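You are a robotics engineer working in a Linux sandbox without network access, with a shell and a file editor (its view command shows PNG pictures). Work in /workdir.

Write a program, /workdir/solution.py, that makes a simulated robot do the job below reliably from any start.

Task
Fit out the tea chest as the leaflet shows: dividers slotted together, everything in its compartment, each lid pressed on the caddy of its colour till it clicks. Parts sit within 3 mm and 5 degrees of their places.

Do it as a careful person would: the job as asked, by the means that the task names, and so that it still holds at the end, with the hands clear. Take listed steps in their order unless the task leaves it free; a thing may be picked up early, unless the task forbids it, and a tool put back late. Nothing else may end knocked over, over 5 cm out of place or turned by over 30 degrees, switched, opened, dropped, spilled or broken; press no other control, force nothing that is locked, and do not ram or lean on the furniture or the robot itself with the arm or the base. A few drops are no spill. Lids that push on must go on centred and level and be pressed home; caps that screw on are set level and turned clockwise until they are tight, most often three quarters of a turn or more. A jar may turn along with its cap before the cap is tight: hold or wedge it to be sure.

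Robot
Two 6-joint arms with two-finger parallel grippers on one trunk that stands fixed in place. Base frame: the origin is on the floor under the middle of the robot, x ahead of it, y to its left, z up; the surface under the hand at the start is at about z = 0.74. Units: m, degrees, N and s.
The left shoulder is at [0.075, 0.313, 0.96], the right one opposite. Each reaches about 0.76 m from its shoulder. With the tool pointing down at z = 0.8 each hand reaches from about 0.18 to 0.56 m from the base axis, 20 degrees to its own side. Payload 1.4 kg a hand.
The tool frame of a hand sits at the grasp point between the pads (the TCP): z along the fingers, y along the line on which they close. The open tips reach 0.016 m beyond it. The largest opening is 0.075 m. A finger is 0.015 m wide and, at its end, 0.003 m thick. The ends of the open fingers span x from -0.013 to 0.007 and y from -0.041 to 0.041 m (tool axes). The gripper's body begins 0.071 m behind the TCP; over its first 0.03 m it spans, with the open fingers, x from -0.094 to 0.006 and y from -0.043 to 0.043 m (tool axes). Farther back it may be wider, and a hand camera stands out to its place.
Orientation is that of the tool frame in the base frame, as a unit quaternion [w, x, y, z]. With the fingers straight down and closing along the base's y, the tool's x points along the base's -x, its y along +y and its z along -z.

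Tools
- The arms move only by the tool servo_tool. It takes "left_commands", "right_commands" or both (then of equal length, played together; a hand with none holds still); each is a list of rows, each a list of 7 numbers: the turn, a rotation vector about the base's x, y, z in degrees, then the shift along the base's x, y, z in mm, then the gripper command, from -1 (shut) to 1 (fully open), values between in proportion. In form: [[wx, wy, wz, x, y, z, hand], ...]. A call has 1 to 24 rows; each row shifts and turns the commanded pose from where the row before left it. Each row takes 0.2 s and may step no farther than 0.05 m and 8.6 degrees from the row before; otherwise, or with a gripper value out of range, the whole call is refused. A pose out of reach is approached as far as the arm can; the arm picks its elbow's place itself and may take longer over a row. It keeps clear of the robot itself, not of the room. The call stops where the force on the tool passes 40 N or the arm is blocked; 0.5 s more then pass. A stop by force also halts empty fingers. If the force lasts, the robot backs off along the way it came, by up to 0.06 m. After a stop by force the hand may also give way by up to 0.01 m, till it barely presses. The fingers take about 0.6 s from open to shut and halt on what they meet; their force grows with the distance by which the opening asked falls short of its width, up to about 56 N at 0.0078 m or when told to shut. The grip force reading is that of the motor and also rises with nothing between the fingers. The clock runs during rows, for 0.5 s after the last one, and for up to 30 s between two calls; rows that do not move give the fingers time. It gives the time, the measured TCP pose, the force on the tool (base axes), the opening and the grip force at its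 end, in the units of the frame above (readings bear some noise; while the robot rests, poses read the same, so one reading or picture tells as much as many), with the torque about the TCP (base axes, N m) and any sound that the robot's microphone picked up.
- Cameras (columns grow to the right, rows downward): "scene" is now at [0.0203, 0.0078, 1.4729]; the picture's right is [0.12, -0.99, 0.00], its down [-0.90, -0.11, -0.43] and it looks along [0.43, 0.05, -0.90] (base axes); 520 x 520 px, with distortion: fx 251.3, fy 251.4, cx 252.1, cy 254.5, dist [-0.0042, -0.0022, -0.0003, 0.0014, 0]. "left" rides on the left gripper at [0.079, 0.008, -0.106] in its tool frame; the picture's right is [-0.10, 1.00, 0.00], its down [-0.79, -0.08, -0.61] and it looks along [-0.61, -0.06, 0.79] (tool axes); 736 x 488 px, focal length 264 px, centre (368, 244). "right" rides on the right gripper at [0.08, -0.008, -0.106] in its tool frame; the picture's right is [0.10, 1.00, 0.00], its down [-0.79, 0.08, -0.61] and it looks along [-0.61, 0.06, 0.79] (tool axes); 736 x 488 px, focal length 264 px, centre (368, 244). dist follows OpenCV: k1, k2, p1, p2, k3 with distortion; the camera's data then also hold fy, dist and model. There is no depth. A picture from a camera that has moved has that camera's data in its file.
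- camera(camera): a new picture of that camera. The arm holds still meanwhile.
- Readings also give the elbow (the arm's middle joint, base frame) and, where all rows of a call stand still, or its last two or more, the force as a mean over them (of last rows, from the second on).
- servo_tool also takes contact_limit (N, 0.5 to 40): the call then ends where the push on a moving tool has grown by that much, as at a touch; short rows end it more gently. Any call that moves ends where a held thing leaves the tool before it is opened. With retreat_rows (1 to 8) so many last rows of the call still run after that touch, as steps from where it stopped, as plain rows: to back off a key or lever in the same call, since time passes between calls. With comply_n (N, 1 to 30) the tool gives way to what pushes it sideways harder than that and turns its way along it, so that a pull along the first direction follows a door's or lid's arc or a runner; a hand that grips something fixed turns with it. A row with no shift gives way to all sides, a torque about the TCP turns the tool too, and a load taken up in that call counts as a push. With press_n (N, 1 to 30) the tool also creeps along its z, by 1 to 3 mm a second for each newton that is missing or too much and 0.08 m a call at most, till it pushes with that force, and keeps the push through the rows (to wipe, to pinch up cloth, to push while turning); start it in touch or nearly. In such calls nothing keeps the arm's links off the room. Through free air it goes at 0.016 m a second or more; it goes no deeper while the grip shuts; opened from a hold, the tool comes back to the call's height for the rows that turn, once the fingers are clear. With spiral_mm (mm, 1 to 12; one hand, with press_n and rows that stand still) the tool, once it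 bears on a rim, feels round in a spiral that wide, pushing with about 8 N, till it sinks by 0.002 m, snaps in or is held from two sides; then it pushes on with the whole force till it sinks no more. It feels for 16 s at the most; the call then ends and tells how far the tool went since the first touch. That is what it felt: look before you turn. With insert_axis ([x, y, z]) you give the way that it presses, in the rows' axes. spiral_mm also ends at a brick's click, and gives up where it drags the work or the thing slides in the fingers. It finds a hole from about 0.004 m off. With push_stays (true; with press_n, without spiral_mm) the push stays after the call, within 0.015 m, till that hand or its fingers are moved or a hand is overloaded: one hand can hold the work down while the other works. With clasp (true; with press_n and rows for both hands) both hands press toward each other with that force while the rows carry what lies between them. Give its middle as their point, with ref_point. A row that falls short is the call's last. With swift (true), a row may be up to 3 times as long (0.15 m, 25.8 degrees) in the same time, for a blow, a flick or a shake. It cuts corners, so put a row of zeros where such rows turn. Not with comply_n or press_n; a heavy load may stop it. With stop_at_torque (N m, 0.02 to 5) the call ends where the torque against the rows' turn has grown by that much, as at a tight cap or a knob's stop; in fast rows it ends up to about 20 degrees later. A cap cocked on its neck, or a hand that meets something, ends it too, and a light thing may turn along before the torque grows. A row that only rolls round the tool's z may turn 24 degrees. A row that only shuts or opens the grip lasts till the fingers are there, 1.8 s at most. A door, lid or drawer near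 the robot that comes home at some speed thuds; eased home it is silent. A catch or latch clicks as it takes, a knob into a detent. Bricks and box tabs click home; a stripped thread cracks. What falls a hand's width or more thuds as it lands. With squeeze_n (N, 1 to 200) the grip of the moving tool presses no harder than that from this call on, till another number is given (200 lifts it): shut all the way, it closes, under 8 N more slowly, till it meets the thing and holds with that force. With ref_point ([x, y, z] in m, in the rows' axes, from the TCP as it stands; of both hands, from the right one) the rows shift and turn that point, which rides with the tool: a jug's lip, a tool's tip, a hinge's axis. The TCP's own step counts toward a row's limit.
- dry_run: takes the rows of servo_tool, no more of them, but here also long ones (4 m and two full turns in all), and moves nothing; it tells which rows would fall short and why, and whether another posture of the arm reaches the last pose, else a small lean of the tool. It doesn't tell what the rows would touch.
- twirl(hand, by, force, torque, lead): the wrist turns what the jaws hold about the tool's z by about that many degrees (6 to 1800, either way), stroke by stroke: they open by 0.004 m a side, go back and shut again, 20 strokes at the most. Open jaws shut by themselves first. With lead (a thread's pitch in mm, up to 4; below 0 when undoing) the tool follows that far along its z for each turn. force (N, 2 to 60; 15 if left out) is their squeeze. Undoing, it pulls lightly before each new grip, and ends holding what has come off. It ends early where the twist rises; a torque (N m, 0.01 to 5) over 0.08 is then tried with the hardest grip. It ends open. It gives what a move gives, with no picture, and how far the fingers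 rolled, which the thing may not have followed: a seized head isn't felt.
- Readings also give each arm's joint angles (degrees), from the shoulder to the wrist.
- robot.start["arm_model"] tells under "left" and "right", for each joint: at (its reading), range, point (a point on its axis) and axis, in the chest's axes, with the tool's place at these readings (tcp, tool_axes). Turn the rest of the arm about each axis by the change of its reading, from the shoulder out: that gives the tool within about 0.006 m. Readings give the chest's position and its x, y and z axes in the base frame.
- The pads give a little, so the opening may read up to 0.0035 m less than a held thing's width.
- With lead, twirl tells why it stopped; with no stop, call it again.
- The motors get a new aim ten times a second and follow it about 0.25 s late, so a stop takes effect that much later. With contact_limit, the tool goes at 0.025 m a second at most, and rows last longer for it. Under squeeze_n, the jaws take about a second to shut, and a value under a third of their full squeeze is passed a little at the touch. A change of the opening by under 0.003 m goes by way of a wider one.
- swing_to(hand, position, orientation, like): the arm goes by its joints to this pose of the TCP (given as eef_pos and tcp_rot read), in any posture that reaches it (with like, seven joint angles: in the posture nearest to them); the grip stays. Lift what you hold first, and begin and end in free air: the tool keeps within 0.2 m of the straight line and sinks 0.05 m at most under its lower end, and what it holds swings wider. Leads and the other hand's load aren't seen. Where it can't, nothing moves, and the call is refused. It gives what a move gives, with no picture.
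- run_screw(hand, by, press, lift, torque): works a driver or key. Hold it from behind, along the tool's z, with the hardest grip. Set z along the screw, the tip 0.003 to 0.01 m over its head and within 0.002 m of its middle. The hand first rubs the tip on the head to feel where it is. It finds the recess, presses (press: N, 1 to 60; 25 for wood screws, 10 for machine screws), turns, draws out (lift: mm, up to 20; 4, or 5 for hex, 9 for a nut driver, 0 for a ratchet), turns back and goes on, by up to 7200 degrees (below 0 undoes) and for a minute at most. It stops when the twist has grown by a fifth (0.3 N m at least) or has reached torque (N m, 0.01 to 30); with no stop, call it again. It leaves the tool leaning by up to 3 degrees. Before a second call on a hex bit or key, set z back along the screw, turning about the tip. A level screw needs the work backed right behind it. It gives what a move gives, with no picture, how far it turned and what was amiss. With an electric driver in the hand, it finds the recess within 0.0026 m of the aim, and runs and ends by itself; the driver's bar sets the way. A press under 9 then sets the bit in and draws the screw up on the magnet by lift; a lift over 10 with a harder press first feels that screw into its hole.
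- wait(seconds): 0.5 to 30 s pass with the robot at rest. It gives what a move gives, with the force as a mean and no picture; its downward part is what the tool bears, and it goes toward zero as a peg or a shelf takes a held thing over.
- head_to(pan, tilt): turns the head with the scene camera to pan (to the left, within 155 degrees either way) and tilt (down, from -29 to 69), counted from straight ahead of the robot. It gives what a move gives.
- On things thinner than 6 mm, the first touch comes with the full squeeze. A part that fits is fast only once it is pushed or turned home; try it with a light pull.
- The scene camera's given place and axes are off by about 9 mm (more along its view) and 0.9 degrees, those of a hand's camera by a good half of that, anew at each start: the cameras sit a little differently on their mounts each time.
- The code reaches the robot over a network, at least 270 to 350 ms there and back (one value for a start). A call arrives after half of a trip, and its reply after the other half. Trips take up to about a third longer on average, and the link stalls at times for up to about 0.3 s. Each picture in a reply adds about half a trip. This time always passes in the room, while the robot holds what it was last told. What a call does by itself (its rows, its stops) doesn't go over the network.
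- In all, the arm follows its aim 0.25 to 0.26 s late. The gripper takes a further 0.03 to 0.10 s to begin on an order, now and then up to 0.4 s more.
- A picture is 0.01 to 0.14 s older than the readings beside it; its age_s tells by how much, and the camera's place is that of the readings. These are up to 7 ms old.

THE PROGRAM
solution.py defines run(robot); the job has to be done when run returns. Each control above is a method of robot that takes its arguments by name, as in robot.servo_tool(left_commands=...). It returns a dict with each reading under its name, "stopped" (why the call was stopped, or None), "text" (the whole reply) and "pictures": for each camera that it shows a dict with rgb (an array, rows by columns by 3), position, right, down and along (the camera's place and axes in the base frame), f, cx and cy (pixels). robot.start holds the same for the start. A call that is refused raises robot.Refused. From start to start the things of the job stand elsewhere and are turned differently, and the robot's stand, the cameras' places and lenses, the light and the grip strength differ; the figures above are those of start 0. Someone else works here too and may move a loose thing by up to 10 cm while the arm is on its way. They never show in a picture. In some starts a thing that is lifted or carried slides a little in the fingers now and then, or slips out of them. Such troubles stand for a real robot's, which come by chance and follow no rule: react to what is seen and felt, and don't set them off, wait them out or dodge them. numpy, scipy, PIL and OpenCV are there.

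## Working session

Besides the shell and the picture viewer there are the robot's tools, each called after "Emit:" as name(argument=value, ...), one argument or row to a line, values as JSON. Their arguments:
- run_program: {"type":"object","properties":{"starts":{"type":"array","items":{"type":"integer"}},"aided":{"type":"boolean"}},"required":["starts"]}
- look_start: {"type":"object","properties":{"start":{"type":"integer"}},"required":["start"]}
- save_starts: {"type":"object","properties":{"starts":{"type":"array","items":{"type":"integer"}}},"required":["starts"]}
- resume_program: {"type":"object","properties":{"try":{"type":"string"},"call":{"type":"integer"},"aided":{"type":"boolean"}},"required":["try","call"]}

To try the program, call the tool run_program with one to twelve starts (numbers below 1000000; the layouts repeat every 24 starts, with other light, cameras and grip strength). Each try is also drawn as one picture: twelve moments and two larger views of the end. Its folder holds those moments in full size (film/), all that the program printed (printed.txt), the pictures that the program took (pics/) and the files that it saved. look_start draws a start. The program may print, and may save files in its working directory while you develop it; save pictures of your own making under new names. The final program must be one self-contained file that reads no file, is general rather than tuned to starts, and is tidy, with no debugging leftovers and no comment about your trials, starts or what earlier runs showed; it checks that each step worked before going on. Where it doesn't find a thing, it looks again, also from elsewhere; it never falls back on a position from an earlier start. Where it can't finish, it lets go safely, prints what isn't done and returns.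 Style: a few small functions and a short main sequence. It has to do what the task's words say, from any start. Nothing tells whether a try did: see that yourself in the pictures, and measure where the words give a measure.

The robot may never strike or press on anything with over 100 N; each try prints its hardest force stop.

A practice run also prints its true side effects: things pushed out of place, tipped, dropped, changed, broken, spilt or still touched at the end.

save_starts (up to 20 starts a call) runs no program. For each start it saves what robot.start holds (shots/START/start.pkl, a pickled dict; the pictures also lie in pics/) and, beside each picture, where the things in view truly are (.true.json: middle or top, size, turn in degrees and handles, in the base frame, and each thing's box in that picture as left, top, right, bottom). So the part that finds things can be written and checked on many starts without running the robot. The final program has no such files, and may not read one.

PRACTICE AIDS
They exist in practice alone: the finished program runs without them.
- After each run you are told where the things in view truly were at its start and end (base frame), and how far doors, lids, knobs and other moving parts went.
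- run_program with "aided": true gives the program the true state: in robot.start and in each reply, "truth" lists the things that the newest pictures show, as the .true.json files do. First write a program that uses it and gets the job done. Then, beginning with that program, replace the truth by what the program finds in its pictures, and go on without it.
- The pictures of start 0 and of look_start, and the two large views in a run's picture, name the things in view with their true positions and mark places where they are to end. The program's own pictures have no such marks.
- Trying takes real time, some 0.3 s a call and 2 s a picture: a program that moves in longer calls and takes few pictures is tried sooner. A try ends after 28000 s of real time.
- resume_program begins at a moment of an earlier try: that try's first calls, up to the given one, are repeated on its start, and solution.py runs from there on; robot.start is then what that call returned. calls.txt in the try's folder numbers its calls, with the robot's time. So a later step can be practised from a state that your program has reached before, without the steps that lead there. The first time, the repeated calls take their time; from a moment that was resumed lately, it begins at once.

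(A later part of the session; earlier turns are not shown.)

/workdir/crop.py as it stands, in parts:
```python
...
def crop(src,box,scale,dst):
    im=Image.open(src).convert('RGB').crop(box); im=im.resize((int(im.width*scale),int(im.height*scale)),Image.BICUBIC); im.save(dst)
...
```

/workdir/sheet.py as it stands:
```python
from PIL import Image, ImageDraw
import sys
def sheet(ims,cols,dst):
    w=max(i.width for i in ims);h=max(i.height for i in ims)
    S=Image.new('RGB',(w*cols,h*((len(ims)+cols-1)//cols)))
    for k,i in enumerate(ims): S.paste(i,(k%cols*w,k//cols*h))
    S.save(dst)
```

```bash
cd /workdir; sed 's/^\[[0-9]* p0 t[0-9]*\] //; s/  */ /g' runs/011_start0/out.txt; sed 's/^\[[0-9]* p0 t[0-9]*\] //; s/  */ /g' runs/011_start24/out.txt | egrep "approach|dither"
```

```text
 move left 18 miss [ 0.46 -2.72 2.39 0.07 -0.03 -0.14] [ 0.33 0.21 -0.9 0.67 0.14 0.15] F [-2.8 1.6 -0.7]
zero [ 0.1 -0. -0. -0. 0. 0. ] [-2.1 0.9 -0.2]
zero [ 0.1 -0. -0. -0. 0. 0. ] [-3.3 0.9 0. ]
steps 3 
 [[ 2. 2.7 4.4 5.2 6.1 7.1 7.1 5.1 4.7 2.2 1.6 0.2 -1.1 -1.6 -2.5 -4. -5.5 -6.3 -5.8 -4.1 -4.1 -2. -0.1 0.1]
 [-0.2 -0.5 0. -0.1 0.3 -0.2 -0.2 0.1 0. 0.5 1.2 1.1 1.2 1.3 0.5 0.8 1.6 2. 1.6 1.6 1.5 0.8 0.1 0.6]
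 [-0.7 -1.2 -1.3 -1.4 -1.3 -1.5 -1.4 -3.5 -3.8 -6.5 -7.4 -7.5 -6.7 -7. -7.1 -6.6 -6.9 -7.2 -6.4 -5.4 -5.3 -3.1 -1.7 -1.9]]
steps 4 
 [[ 1.7 1.9 1.8 1.6 2. 2.4 2.2 2. 1.9 1.9 1.9 1.8 2. 1.7 1.8 1.1 1.4 1.2 1.3 1.7 1.5 0.9 -0.5 -0.5]
 [ 0.4 1.4 1.5 2.4 3.6 4.7 4.4 4. 3.7 2.3 2.1 1.9 0.2 -0.7 -1.2 -3.1 -4.1 -5. -4.6 -3.6 -2.2 -2.6 -1.5 -1.3]
 [-1.8 -1.8 -2.2 -2.8 -2.6 -2.5 -2.5 -2.8 -2.8 -3.3 -2.9 -2.9 -2.5 -2.2 -2.2 -2. -1.7 -2.1 -2. -1.8 -2.9 -2.9 -4.2 -4.2]]
steps 5 
 [[-0.2 -0.2 0. 0.7 1.1 0.7 0.7 0.7 0.4 -0.1 -0.3 -0.2 -0.9 -0.5 -0.6 -0.5 0.7 1. 0.9 0.9 0.6 0.5 0.4 0.3]
 [-0.2 0. -0.2 -0.6 0. -0.3 -0.3 -0.3 -1. 0.5 -0.3 -0.1 0.3 0.6 0.1 0. 0.1 -0.1 -0.2 -0.1 -0.3 -0.6 -0.3 0.7]
 [-5.2 -5. -3.9 -2. -1.2 -1.1 -1. -1. -1. -2.9 -2.7 -3.5 -6.1 -6.2 -6.2 -7. -6.9 -7.2 -7. -7. -6.9 -6.6 -6.3 -6.1]]
approach 1 (0, 0, 0) [ 0. 0. 0. 0. 0. -0.]
approach 1 (0, 0, 0) [ 0.91 -0.21 1.38 -0.23 -0.05 -0.14]
approach 1 (1, 0, 0) [ 1.72 -0.51 2.25 -0.11 -0.11 -0.26]
approach 1 (1, 1, 0) [ 1.59 0.49 -0.84 -0.19 0.17 -0.04]
approach 1 (1, 1, 1) [ 3.73 -0.22 3.91 -0.42 -0.25 -0.07]
approach 1 (-2, -1, 0) [-0.86 -0.41 2.62 -0.19 0.17 -0.04]
approach 1 (0, 0, 0) [ 2.14 -0.81 4.04 -0.15 -0.21 -0.15]
approach 2 (0, 0, 0) [0. 0. 0. 0. 0. 0.]
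approach 2 (0, 0, 0) [ 0.68 0.7 -0.21 -0.08 -0.21 0.12]
approach 2 (1, 0, 0) [ 1.17 -0.79 -0.43 -0.13 -0.43 0.13]
approach 2 (1, 1, 0) [-0.93 1.8 -2.76 -0.09 0.14 -0.02]
approach 2 (1, 1, 1) [ 1.88 1.1 -1.04 -0.07 -0.09 0.22]
approach 2 (-2, -1, 0) [-1.4 -1.99 -0.18 -0.23 0.06 0.07]
approach 2 (0, 0, 0) [ 0.5 -0.6 0.69 -0.09 -0.21 0.23]
dither 5 (0, 0, 0) [ 0. 0. 0. -0. -0. -0.]
dither 5 (0, 0, 0) [-1.44 -0.38 -3.97 0.08 0.21 -0.12]
dither 5 (1, 0, 0) [ 2.2 -1.69 1.54 -0.12 -0.45 -0.01]
dither 5 (1, 1, 0) [ 1.18 -0.2 -0.83 -0.02 -0.13 -0.13]
dither 5 (1, 1, 1) [ 0.58 0.2 -0.81 -0.02 -0.13 -0.13]
dither 5 (-2, -1, 0) [-1.11 -1.68 -0.08 -0.04 -0.24 -0.13]
dither 5 (0, 0, 0) [ 0.37 0.5 -1. -0.08 -0.21 0.12]
dither 14 (0, 0, 0) [ 0. 0. 0. 0. 0. -0.]
dither 14 (0, 0, 0) [ 4.34 0.78 5.71 -0.09 -0.69 0.13]
dither 14 (1, 0, 0) [ 2.6 0.79 0.84 -0.07 -0.23 -0.02]
dither 14 (1, 1, 0) [ 3.13 1.48 3.74 0.01 -0.37 0.01]
dither 14 (1, 1, 1) [ 1.32 2.28 2.99 -0.05 -0.24 -0.13]
dither 14 (-2, -1, 0) [-0.57 0.89 3.53 -0. -0.37 0.11]
dither 14 (0, 0, 0) [ 1.12 0.78 3.99 -0.26 -0.53 -0.02]
 move left 11 miss [-2.32 -0.89 -0.15 0.37 0.32 -0.27] [ 0.35 0.17 -0.19 0.5 0.12 0.08] F [-0.1 0.7 1.1]
down 0 8 [367.79 79.57 766.45] 0.49 [-1.4 0.6 1.4] [35.1, 45.8, 0.0, 89.6, 44.3, 90.1, 5.0]
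down 0 16 [369.09 79.93 758.02] 0.40 [-0.5 0.4 1.8] [35.0, 47.0, 0.0, 89.7, 43.0, 90.1, 4.9]
down 0 24 [368.93 79.47 752.11] 0.40 [-1.6 0.9 2.2] [35.0, 47.7, 0.0, 89.8, 42.0, 90.1, 4.9]
down 0 32 [368.72 79.28 751.72] 0.40 [-0.4 1.2 4.8] [35.1, 47.8, 0.0, 89.9, 42.0, 90.1, 5.0]
down 0 40 [368.72 79.28 751.41] 0.40 [-2.3 1.2 9.1] [35.0, 47.8, 0.0, 89.9, 41.9, 90.1, 5.0]
down 0 48 [368.82 79.38 751. ] 0.59 [-4.1 4. 13.2] [35.0, 48.0, 0.0, 89.6, 42.2, 90.1, 5.0]
down 0 56 [368.72 79.18 750.39] 0.85 [-3.9 2.8 15.3] [35.0, 48.3, 0.0, 89.2, 42.5, 90.1, 5.0]
down 0 64 [368.52 78.88 750.09] 0.90 [-3.2 2.3 18.6] [35.1, 48.4, 0.0, 89.1, 42.6, 90.2, 5.0]
up [367.75 80.85 752.63] 0.94 [ 1.2 -2.2 -1. ]
press [367.64 80.56 750.31] 1.25 [-4.6 3.8 18.5] None
after [367.64 80.56 750.31] 1.25 [-4.7 3.8 19.4]
up30 [368.15 80.95 752.12] 1.10 [ 2.9 -3.9 3.3]
 move left 17 miss [ -0.48 -0.29 -14.57 -0.18 -0.5 0.13] [ 0.18 2.52 1.13 -4.15 0.29 0.2 ] F [-0.2 -0.3 1.1]
down 30 8 [369.86 80.24 752.22] 30.36 [ 0.2 -0.3 0.9] [36.2, 29.6, 0.0, 128.6, -9.3, 93.4, 5.5]
down 30 16 [369.26 79.66 751.22] 30.53 [-2.8 2.1 8.8] [36.3, 29.7, 0.0, 128.8, -9.9, 93.4, 5.6]
down 30 24 [369.65 80.26 750.52] 30.50 [-7.8 5.2 18.6] [36.2, 29.8, 0.0, 128.8, -10.0, 93.5, 5.5]
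down 30 32 [370.05 80.36 750.02] 30.55 [-11.9 7.3 26.3] [36.3, 30.0, 0.0, 128.8, -10.1, 93.7, 5.5]
down 30 40 [369.64 80.97 748.73] 30.39 [-13.9 9.7 33.1] [36.3, 30.2, 0.0, 128.8, -10.2, 93.8, 5.5]
TEXT stops so far: 1, the hardest at 40 N stopped in row 2 (left hand): the force on the tool passed its limit at 40 N (the readings are from after the stop); the commanded pose is now the measured one
down 30 48 [368.49 83.45 751.79] 29.93 [ 0.9 -0.1 2.4] [36.5, 29.4, 0.0, 128.8, -8.8, 94.8, 5.5]
TEXT stops so far: 1, the hardest at 40 N
down 30 56 [368.98 83.75 751.08] 30.07 [-6.9 4.5 14. ] [36.4, 29.6, 0.0, 128.8, -9.1, 94.7, 5.5]
TEXT stops so far: 1, the hardest at 40 N
down 30 64 [368.88 83.65 750.58] 30.04 [-9.8 6.6 22.8] [36.5, 29.7, 0.0, 128.8, -9.2, 94.8, 5.5]
TEXT stops so far: 1, the hardest at 40 N
up [367.26 84.33 774.64] 29.83 [-0.3 0.4 -1.9]
TEXT stops so far: 1, the hardest at 40 N
press [368.08 82.26 750.18] 30.27 [-8.9 7. 23.1] None
TEXT stops so far: 1, the hardest at 40 N
after [368.08 82.26 750.18] 30.27 [-8.6 5.7 22.9]
TEXT stops so far: 1, the hardest at 40 N
up30 [365.92 84.52 753.85] 29.52 [ 1.2 0.1 -2.8]
real 301.79 cpu 0.96
approach 1 (0, 0, 0) [ 0. 0. 0. 0. -0. -0.]
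approach 1 (0, 0, 0) [-0.11 -0.19 -0.6 0.19 -0.03 0.28]
approach 1 (1, 0, 0) [ 1.2 -0. 0.17 0.13 -0.03 -0.09]
approach 1 (1, 1, 0) [ 0.77 2.3 -2.7 0.25 0.07 0.06]
approach 1 (1, 1, 1) [ 2.1 1.1 0.15 0.3 -0.05 0.3 ]
approach 1 (-2, -1, 0) [-0.5 0.1 -0.29 0.03 0.11 -0.01]
approach 1 (0, 0, 0) [ 0.3 -0.3 0.09 0.1 -0. 0.16]
approach 2 (0, 0, 0) [0. 0. 0. 0. 0. 0.]
approach 2 (0, 0, 0) [-1.59 -0.7 1.44 -0.24 -0.19 -0.27]
approach 2 (1, 0, 0) [-0.03 0.9 -2.29 -0.07 0.11 -0.16]
approach 2 (1, 1, 0) [ 1.18 1.59 -1.12 -0.01 -0.02 -0.03]
approach 2 (1, 1, 1) [ 0.91 1.98 0.99 0.03 -0.03 -0.25]
approach 2 (-2, -1, 0) [-3.4 -0.39 0.39 -0.05 -0.11 0.11]
approach 2 (0, 0, 0) [-0.88 0.09 2.43 -0.35 -0.05 -0.19]
dither 5 (0, 0, 0) [ 0. 0. 0. 0. -0. -0.]
dither 5 (0, 0, 0) [-0.32 -0.09 -1.39 0.1 -0. 0.16]
dither 5 (1, 0, 0) [-0.22 0.21 -1.8 0.24 0.07 0.17]
dither 5 (1, 1, 0) [ 0.39 1.2 -0.1 0.08 -0.14 0.02]
dither 5 (1, 1, 1) [ 1.12 1.19 1.38 -0. 0. 0. ]
dither 5 (-2, -1, 0) [-1.49 -0.19 0.44 0.23 -0.04 0.07]
dither 5 (0, 0, 0) [-0.59 0.3 0.72 0.21 -0.17 -0.07]
dither 14 (0, 0, 0) [ 0. 0. 0. 0. 0. -0.]
dither 14 (0, 0, 0) [-0.7 0.2 -1.49 -0.04 0.36 0.07]
dither 14 (1, 0, 0) [ 0.91 -0.51 1.37 -0.28 -0.04 0.19]
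dither 14 (1, 1, 0) [ 0. 0.19 -0.5 -0.18 0.28 0.06]
dither 14 (1, 1, 1) [ 0.52 0.88 0.79 -0.15 0.39 0.06]
dither 14 (-2, -1, 0) [-2.28 -0.6 1.05 0.21 0.05 0.25]
dither 14 (0, 0, 0) [-0.79 0.29 -0.38 -0.15 0.39 0.06]
```

```bash
cd /workdir; python3 - <<'E'
from sheet import *
import glob
def pic(run,n): return Image.open([x for x in sorted(glob.glob(f'runs/{run}/pics/*.png'),key=lambda x:int(x.split('/')[-1].split('_')[0])) if '/000_' not in x][n-1]).convert('RGB')
def z(im,b,sc): return im.crop(b).point(lambda v:min(255,int(255*(v/200)**.6))).resize(((b[2]-b[0])*sc,(b[3]-b[1])*sc),Image.BICUBIC)
sheet([z(pic('010_start0',27),(540,120,700,280),4),z(pic('010_start0',33),(335,110,415,190),8),z(pic('010_start0',32),(335,160,495,320),4),z(pic('010_start0',39),(310,100,470,260),4)],2,'v/a.png')
E
```

```text
(no output)
```

View /workdir/v/a.png

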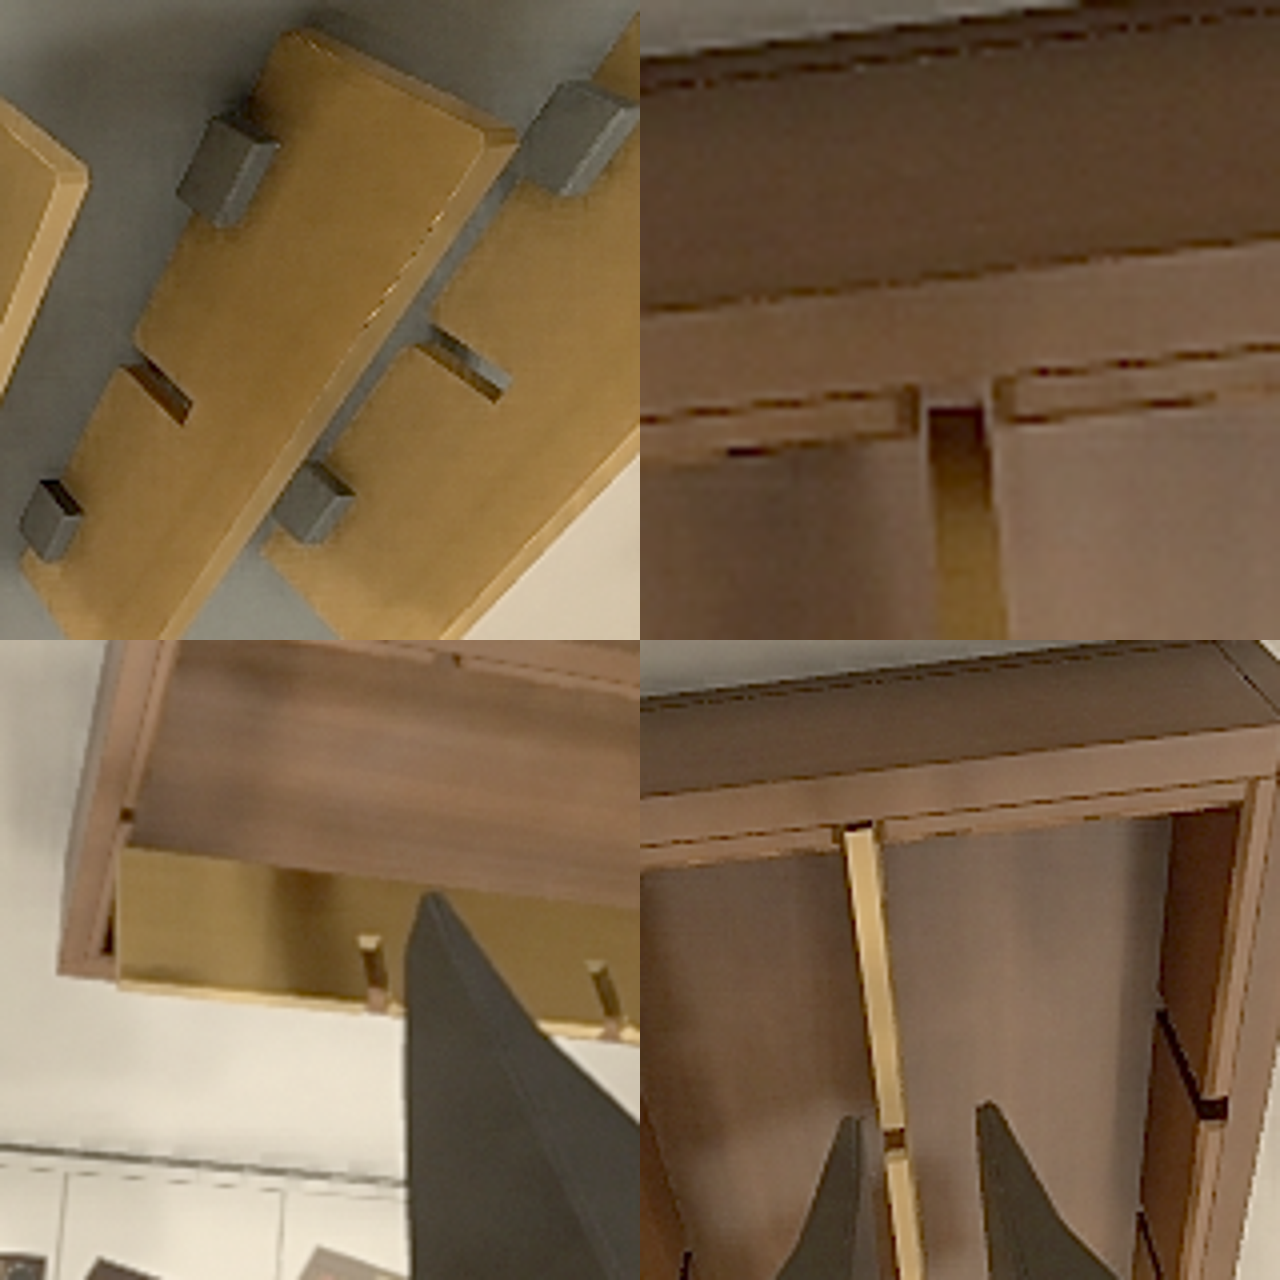

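```bash
cd /workdir; ls; wc -l src/*.py; cat mk.sh; cat src/a_geometry.py src/b_shapes.py
```

```text
__pycache__
cams.pkl
crop.py
data.py
dev.py
fit0.py
fit2.pkl
kin.py
lagdata.py
layouts.pkl
lib0.py
m1.py
m2.py
m3.py
mk.sh
mock.py
old
pics
runs
sh.py
sheet.py
shots
solution.py
src
start0
t1.py
t2.py
t3.py
v
zdev.py
  149 src/a_geometry.py
  173 src/b_shapes.py
  285 src/c_vision.py
  199 src/d_arm.py
  152 src/e_survey.py
  123 src/f_detect.py
   51 src/g_plan.py
  103 src/h_bench.py
   50 src/i_skills.py
 1285 total
# usage: sh mk.sh [main file]
cat src/[a-y]_*.py ${1:-src/z_main.py} zdev.py > solution.py; python3 -m py_compile solution.py
"""Fits out the tea chest: dividers, caddies, lids, then the jars and the carton.

Lengths are in mm, angles in degrees, and a pose is a 4 x 4 matrix in the base frame.
The arms' readings are only roughly true, so each arm is first calibrated against the
chest, and every grasp and placement is then aimed from pictures of the hand cameras.
"""
import copy
import itertools

import cv2
import numpy as np
from scipy.optimize import least_squares
from scipy.spatial.transform import Rotation

cv2.setNumThreads(1)
X, Y, Z = 0, 1, 2


class Setback(Exception):
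    """A step did not work out and has to be planned anew."""


# ---------------------------------------------------------------- geometry

def shift(x=0., y=0., z=0.):
    poses = np.tile(np.eye(4), np.broadcast(x, y, z).shape + (1, 1))
    poses[..., X, 3], poses[..., Y, 3], poses[..., Z, 3] = x, y, z
    return poses


def turn(axis, angle):
    angle = np.radians(angle)
    a, b = (axis + 1) % 3, (axis + 2) % 3
    poses = np.tile(np.eye(4), angle.shape + (1, 1))
    poses[..., a, a] = poses[..., b, b] = np.cos(angle)
    poses[..., b, a], poses[..., a, b] = np.sin(angle), -np.sin(angle)
    return poses


def twist(vector):
    """The pose(s) of a shift and a rotation vector, given as six numbers."""
    vector = np.array(vector, float)
    poses = shift(*vector[..., :3].T)
    poses[..., :3, :3] = Rotation.from_rotvec(vector[..., 3:], degrees=True).as_matrix()
    return poses


def untwist(pose):
    rotation = Rotation.from_matrix(pose[..., :3, :3]).as_rotvec(degrees=True)
    return np.concatenate([pose[..., :3, 3], rotation], -1)


def inv(pose):
    return np.linalg.inv(pose)


def norm(vectors):
    return np.sqrt(np.einsum("...i,...i", vectors, vectors))


def unit(vectors):
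    return vectors / np.maximum(norm(vectors), 1e-9)[..., None]


def place_of(pose):
    return pose[..., :3, 3]


def rotate(pose, vectors):
    return vectors @ np.swapaxes(pose[..., :3, :3], -1, -2)


def apply(pose, points):
    """Points in the frame of one pose, or of each of many, as seen from outside."""
    return rotate(pose, points) + (pose[..., None, :3, 3] if pose.ndim > 2 else pose[:3, 3])


def step_between(a, b):
    """The shift and the rotation vector, in base axes, that lead from pose a to pose b."""
    return np.concatenate([place_of(b) - place_of(a), untwist(b @ inv(a))[..., 3:]], -1)


def stepped(pose, step):
    return shift(*(place_of(pose) + step[:3])) @ twist([0, 0, 0, *step[3:]]) \
        @ shift(*-place_of(pose)) @ pose


def heading_of(pose):
    return np.degrees(np.arctan2(pose[..., Y, X], pose[..., X, X]))


def lean_of(pose):
    return np.degrees(np.arccos(np.clip(pose[..., Z, Z], -1, 1)))


def grid(*axes):
    """All combinations of the values, as one flat array for each axis."""
    return [values.ravel() for values in np.meshgrid(*axes, indexing="ij")]


def pointing(heading, tilt):
    """The tool's attitude with the fingers tilted from straight down toward a heading."""
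    return turn(Z, heading) @ turn(Y, 180. - np.asarray(tilt))


# ---------------------------------------------------------------- kinematics

LOWEST = np.array([-148., -88, 2, -88, 2, -118])
HIGHEST = np.array([173., 118, 175, 88, 178, 118])
UPPER_ARM, FOREARM, WRIST = 264., np.hypot(60, 245), 74.
ELBOW_BEND = np.degrees(np.arctan2(60, 245))
HAND = (44., 0., 166.3)


def shoulder(side):
    return np.array([60., 300. * side, 960.])


def forward(side, joints):
    q = np.moveaxis(joints, -1, 0)
    return (shift(*shoulder(side)) @ turn(Z, -side * q[0]) @ shift(x=20)
            @ turn(Y, q[1]) @ shift(z=UPPER_ARM) @ turn(Y, q[2]) @ shift(-60, 0, 245)
            @ turn(Y, q[3]) @ shift(z=WRIST) @ turn(X, -side * q[4]) @ turn(Y, q[5])
            @ turn(X, 90. * side) @ shift(*HAND))


def inverse(side, tool):
    """Joint angles for the tool pose(s), and by how many mm the arm could stretch farther."""
    wrist = place_of(tool @ inv(shift(*HAND))) - shoulder(side)
    bearing = np.degrees(np.arctan2(wrist[..., Y], wrist[..., X]))
    m = turn(Z, -bearing) @ tool @ turn(X, -90. * side)
    pitch = np.arctan2(-side * m[..., 0, 1], -side * m[..., 2, 1]) % (2 * np.pi)
    swing = np.arccos(np.clip(m[..., 1, 1], -1, 1))
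    roll = np.arctan2(-side * m[..., 1, 0], side * m[..., 1, 2])
    out = norm(wrist[..., :2]) - 20 - WRIST * np.sin(pitch)
    up = wrist[..., Z] - WRIST * np.cos(pitch)
    span = np.hypot(out, up)
    cosine = (span ** 2 - UPPER_ARM ** 2 - FOREARM ** 2) / (2 * UPPER_ARM * FOREARM)
    bend = np.arccos(np.clip(cosine, -1, 1))
    lift = np.arctan2(out, up) - np.arctan2(FOREARM * np.sin(bend),
                                            UPPER_ARM + FOREARM * np.cos(bend))
    elbow = bend + np.radians(ELBOW_BEND)
    rest = np.degrees([lift, elbow, pitch - lift - elbow, swing, roll])
    return np.stack([-side * bearing, *rest], -1), UPPER_ARM + FOREARM - span


def jacobian(side, joints):
    """The tool's shift and turn for one degree of each joint, as columns."""
    return step_between(forward(side, joints), forward(side, joints + .01 * np.eye(6))).T / .01


# ---------------------------------------------------------------- shapes

# Colours as hue, its spread, and the ranges of saturation and of brightness (table = 1).
COLOURS = {
    "brown": (25, 9, (.17, .8), (.04, .85)), "wood": (44, 6, (.35, 1.15), (.15, 1.6)),
    "green": (136, 22, (.3, 9), (.08, 9)), "yellow": (55, 7, (.85, 9), (.15, 9)),
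    "red": (4, 9, (.55, 9), (.15, 9)), "blue": (211, 16, (.35, 9), (.08, 9)),
    "purple": (280, 18, (.25, 9), (.08, 9)), "pink": (-24, 13, (.2, .75), (.2, 9)),
    "amber": (41, 7, (.95, 9), (.15, 9)), "dark": (0, 999, (-1, .6), (-1, .33)),
    "white": (0, 999, (-1, .2), (.4, 9)),
}
EDGE_STEP = 3.
CIRCLE = turn(Z, np.arange(0, 360, 8))[:, :3, X]


def samples(points, along, outward, colour):
    """Edge samples as rows: point, direction, the side facing out, and the colour inside."""
    rows = np.empty((len(points), 10))
    rows[:, :3], rows[:, 3:6], rows[:, 6:9] = points, along, outward
    rows[:, 9] = list(COLOURS).index(colour) if colour else -1
    return [rows]


def line(start, end, outward, colour=None, step=EDGE_STEP):
    span = np.subtract(end, start)
    count = int(np.clip(norm(span) / step, 2, 50))
    return samples(start + np.outer((np.arange(count) + .5) / count, span), unit(span), outward, colour)


def box_edges(eye, low, high, colour):
    """The edges of a box that show from the eye; those of its outline bear its colour."""
    corners, edges = np.array([low, high], float), []
    for along, i, j in itertools.product(range(3), (0, 1), (0, 1)):
        a, b = (along + 1) % 3, (along + 2) % 3
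        ends, outward = corners.copy(), np.zeros(3)
        ends[:, a], ends[:, b] = corners[i, a], corners[j, b]
        outward[a], outward[b] = 2 * i - 1, 2 * j - 1
        ray = eye - ends.mean(0)
        widths = (ray * outward)[[a, b]] * (corners[1] - corners[0])[[b, a]] / (ray @ ray)
        if widths.min() > .012:
            edges += line(*ends, outward, step=2 * EDGE_STEP)
        elif widths.max() > 0 > widths.min():
            edges += line(*ends, outward, colour)
    return edges


def rim_edges(eye, radius, height, up, colour, cap=None, flat=True):
    """The circle that ends a cylinder at its top (up = 1) or foot; if flat, an end face shows."""
    points, along = CIRCLE * radius + [0, 0, height], np.cross([0, 0, 1], CIRCLE)
    near = np.sum((eye - points) * CIRCLE, 1) > 0
    if not flat or (eye[Z] - height) * up <= 0:
        return samples(points[near], along[near], (0, 0, up), colour)
    return (samples(points[near], along[near], CIRCLE[near], None if cap == colour else cap)
            + samples(points[~near], along[~near], CIRCLE[~near], cap))


def wall_edges(eye, radius, low, high, colour):
    """The two straight outlines of a cylinder."""
    if norm(eye[:2]) < 1.2 * radius:
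        return []
    edges, spread = [], np.arccos(radius / norm(eye[:2]))
    for angle in np.arctan2(eye[Y], eye[X]) + np.array([spread, -spread]):
        radial = np.array([np.cos(angle), np.sin(angle), 0])
        edges += line(radial * radius + [0, 0, low], radial * radius + [0, 0, high], radial, colour)
    return edges


def band_edges(eye, radius, low, high, colour):
    return (wall_edges(eye, radius, low, high, colour)
            + rim_edges(eye, radius, low, -1, colour, flat=False)
            + rim_edges(eye, radius, high, 1, colour, flat=False))


def chest_edges(eye, colour):
    edges = box_edges(eye, (-65, -149, 0), (65, 149, 45), colour)
    if -65 - eye[X] > .25 * norm(eye) ** 2 / 200:
        corners = np.array([(-65.5, y, z) for y, z in ((-40, 10.5), (40, 10.5), (40, 34.5), (-40, 34.5))])
        for start, end in zip(corners, np.roll(corners, 1, 0)):
            edges += line(start, end, (start + end) / 2 - corners.mean(0), "wood")
    return edges


def long_edges(eye, colour):
    return box_edges(eye, (-141.5, -2, 0), (141.5, 2, 38), colour)


def short_edges(eye, colour):
    return box_edges(eye, (-57.5, -2, 0), (57.5, 2, 38), colour)


def carton_edges(eye, colour):
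    return box_edges(eye, (-23.3, -23.3, 0), (23.3, 23.3, 57.8), colour)


def lid_edges(eye, colour):
    return (wall_edges(eye, 24.5, 0, 15, colour) + rim_edges(eye, 24.5, 0, -1, colour, colour)
            + rim_edges(eye, 24.1, 15.7, 1, colour, colour))


def caddy_edges(eye, colour):
    return (rim_edges(eye, 23, 0, -1, colour) + wall_edges(eye, 23, 1, 9, colour)
            + rim_edges(eye, 23, 10, 1, colour, flat=False) + wall_edges(eye, 23, 11, 32, None)
            + band_edges(eye, 23, 32.5, 47.5, colour) + wall_edges(eye, 21.45, 50, 58, None)
            + rim_edges(eye, 19.3, 59.3, 1, None, "dark"))


def jar_edges(eye, colour):
    cap = "dark" if colour == "amber" else colour
    label = (rim_edges(eye, 21, 11, 1, colour, flat=False)
             + rim_edges(eye, 21, 31, -1, colour, flat=False)) if colour == "amber" else []
    return (rim_edges(eye, 21, .5, -1, colour, colour) + wall_edges(eye, 21, 1, 10, colour) + label
            + wall_edges(eye, 21, 11, 31, None) + wall_edges(eye, 21, 32, 41, colour)
            + rim_edges(eye, 20.3, 47, -1, cap, flat=False) + wall_edges(eye, 20.3, 48, 57, cap)
            + rim_edges(eye, 20.1, 57.5, 1, cap, cap))


# Each kind's edges, its size, and whether it is round. Its origin is the middle of its foot.
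KINDS = {
    "chest": (chest_edges, (130, 298, 45), False),
    "long divider": (long_edges, (283, 4, 38), False),
    "short divider": (short_edges, (115, 4, 38), False),
    "carton": (carton_edges, (47, 47, 58), False),
    "caddy": (caddy_edges, (46, 46, 60), True),
    "lid": (lid_edges, (49, 49, 16), True),
    "jar": (jar_edges, (42, 42, 58), True),
}

# A finger's cross-sections: place along the tool's z, back edge along x, thickness.
FINGER = np.array([(16, -3, 2.9), (0, -17, 5.7), (-10.6, -28, 7.6), (-36, -53, 18.3),
                   (-46.5, -71, 22.6), (-58, -94, 23.5), (-70, -94, 24)])
FINGER_FRONT = 6.9
FULL_OPENING = 75.


def finger_sections(opening):
    """The corners of both fingers' cross-sections, as [finger, section, corner, xyz]."""
    return np.array([[[(x, side * (opening / 2 + y), z)
                       for x in (FINGER_FRONT, back) for y in (0, thickness)]
                      for z, back, thickness in FINGER] for side in (-1, 1)])


def finger_edges(opening):
    """The fingers' outlines as their own camera sees them."""
    edges = []
    for side, finger in zip((-1, 1), finger_sections(opening)):
        edges += line(finger[0, 1], finger[2, 1], (0, side, 0), "dark", 2)
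        edges += line(finger[2, 1], finger[4, 1], (0, side, 0), "dark")
        edges += line((-14.5, side * opening / 2, 3), (-46, side * (opening / 2 + 2.2), -28),
                      (0, -side, 0), "dark")
    return edges


def hand_points(opening):
    """Points on the fingers, the gripper's body, the wrist and the camera, in the tool frame."""
    sections = finger_sections(opening)
    tips = [sections[:, 0] + share * (sections[:, 1] - sections[:, 0]) for share in (.3, .6)]
    sections = np.concatenate([np.stack(tips, 1), sections, (sections[:, 2:3] + sections[:, 3:4]) / 2], 1)
    middles = (sections[:, :, :2] + sections[:, :, 2:]) / 2
    body = grid((-94, -44, 7), (-44, 0, 44), (-71, -100))
    wrist = grid((-76, -12), (-32, 32), (-150, -200))
    camera = grid((66, 94), (-22, 22), (-98, -128))
    return np.vstack([sections.reshape(-1, 3), middles.reshape(-1, 3), *map(np.transpose, (body, wrist, camera))])


def hand_solids(tool, opening):
    """Boxes that hold a hand, to tell what it hides and where another hand cannot go."""
    boxes = [((-44, 0, -86), (51, 45, 17)), ((-44, 0, -170), (34, 34, 70)), ((45, 0, -116), (50, 22, 18))]
    for (tip, _, _), (root, back, thickness) in zip(FINGER[:-1], FINGER[1:]):
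        boxes += [(((FINGER_FRONT + back) / 2, side * (opening + thickness) / 2, (tip + root) / 2),
                   ((FINGER_FRONT - back) / 2, thickness / 2, (tip - root) / 2)) for side in (-1, 1)]
    return [(tool @ shift(*at), np.array(half), False) for at, half in boxes]
```

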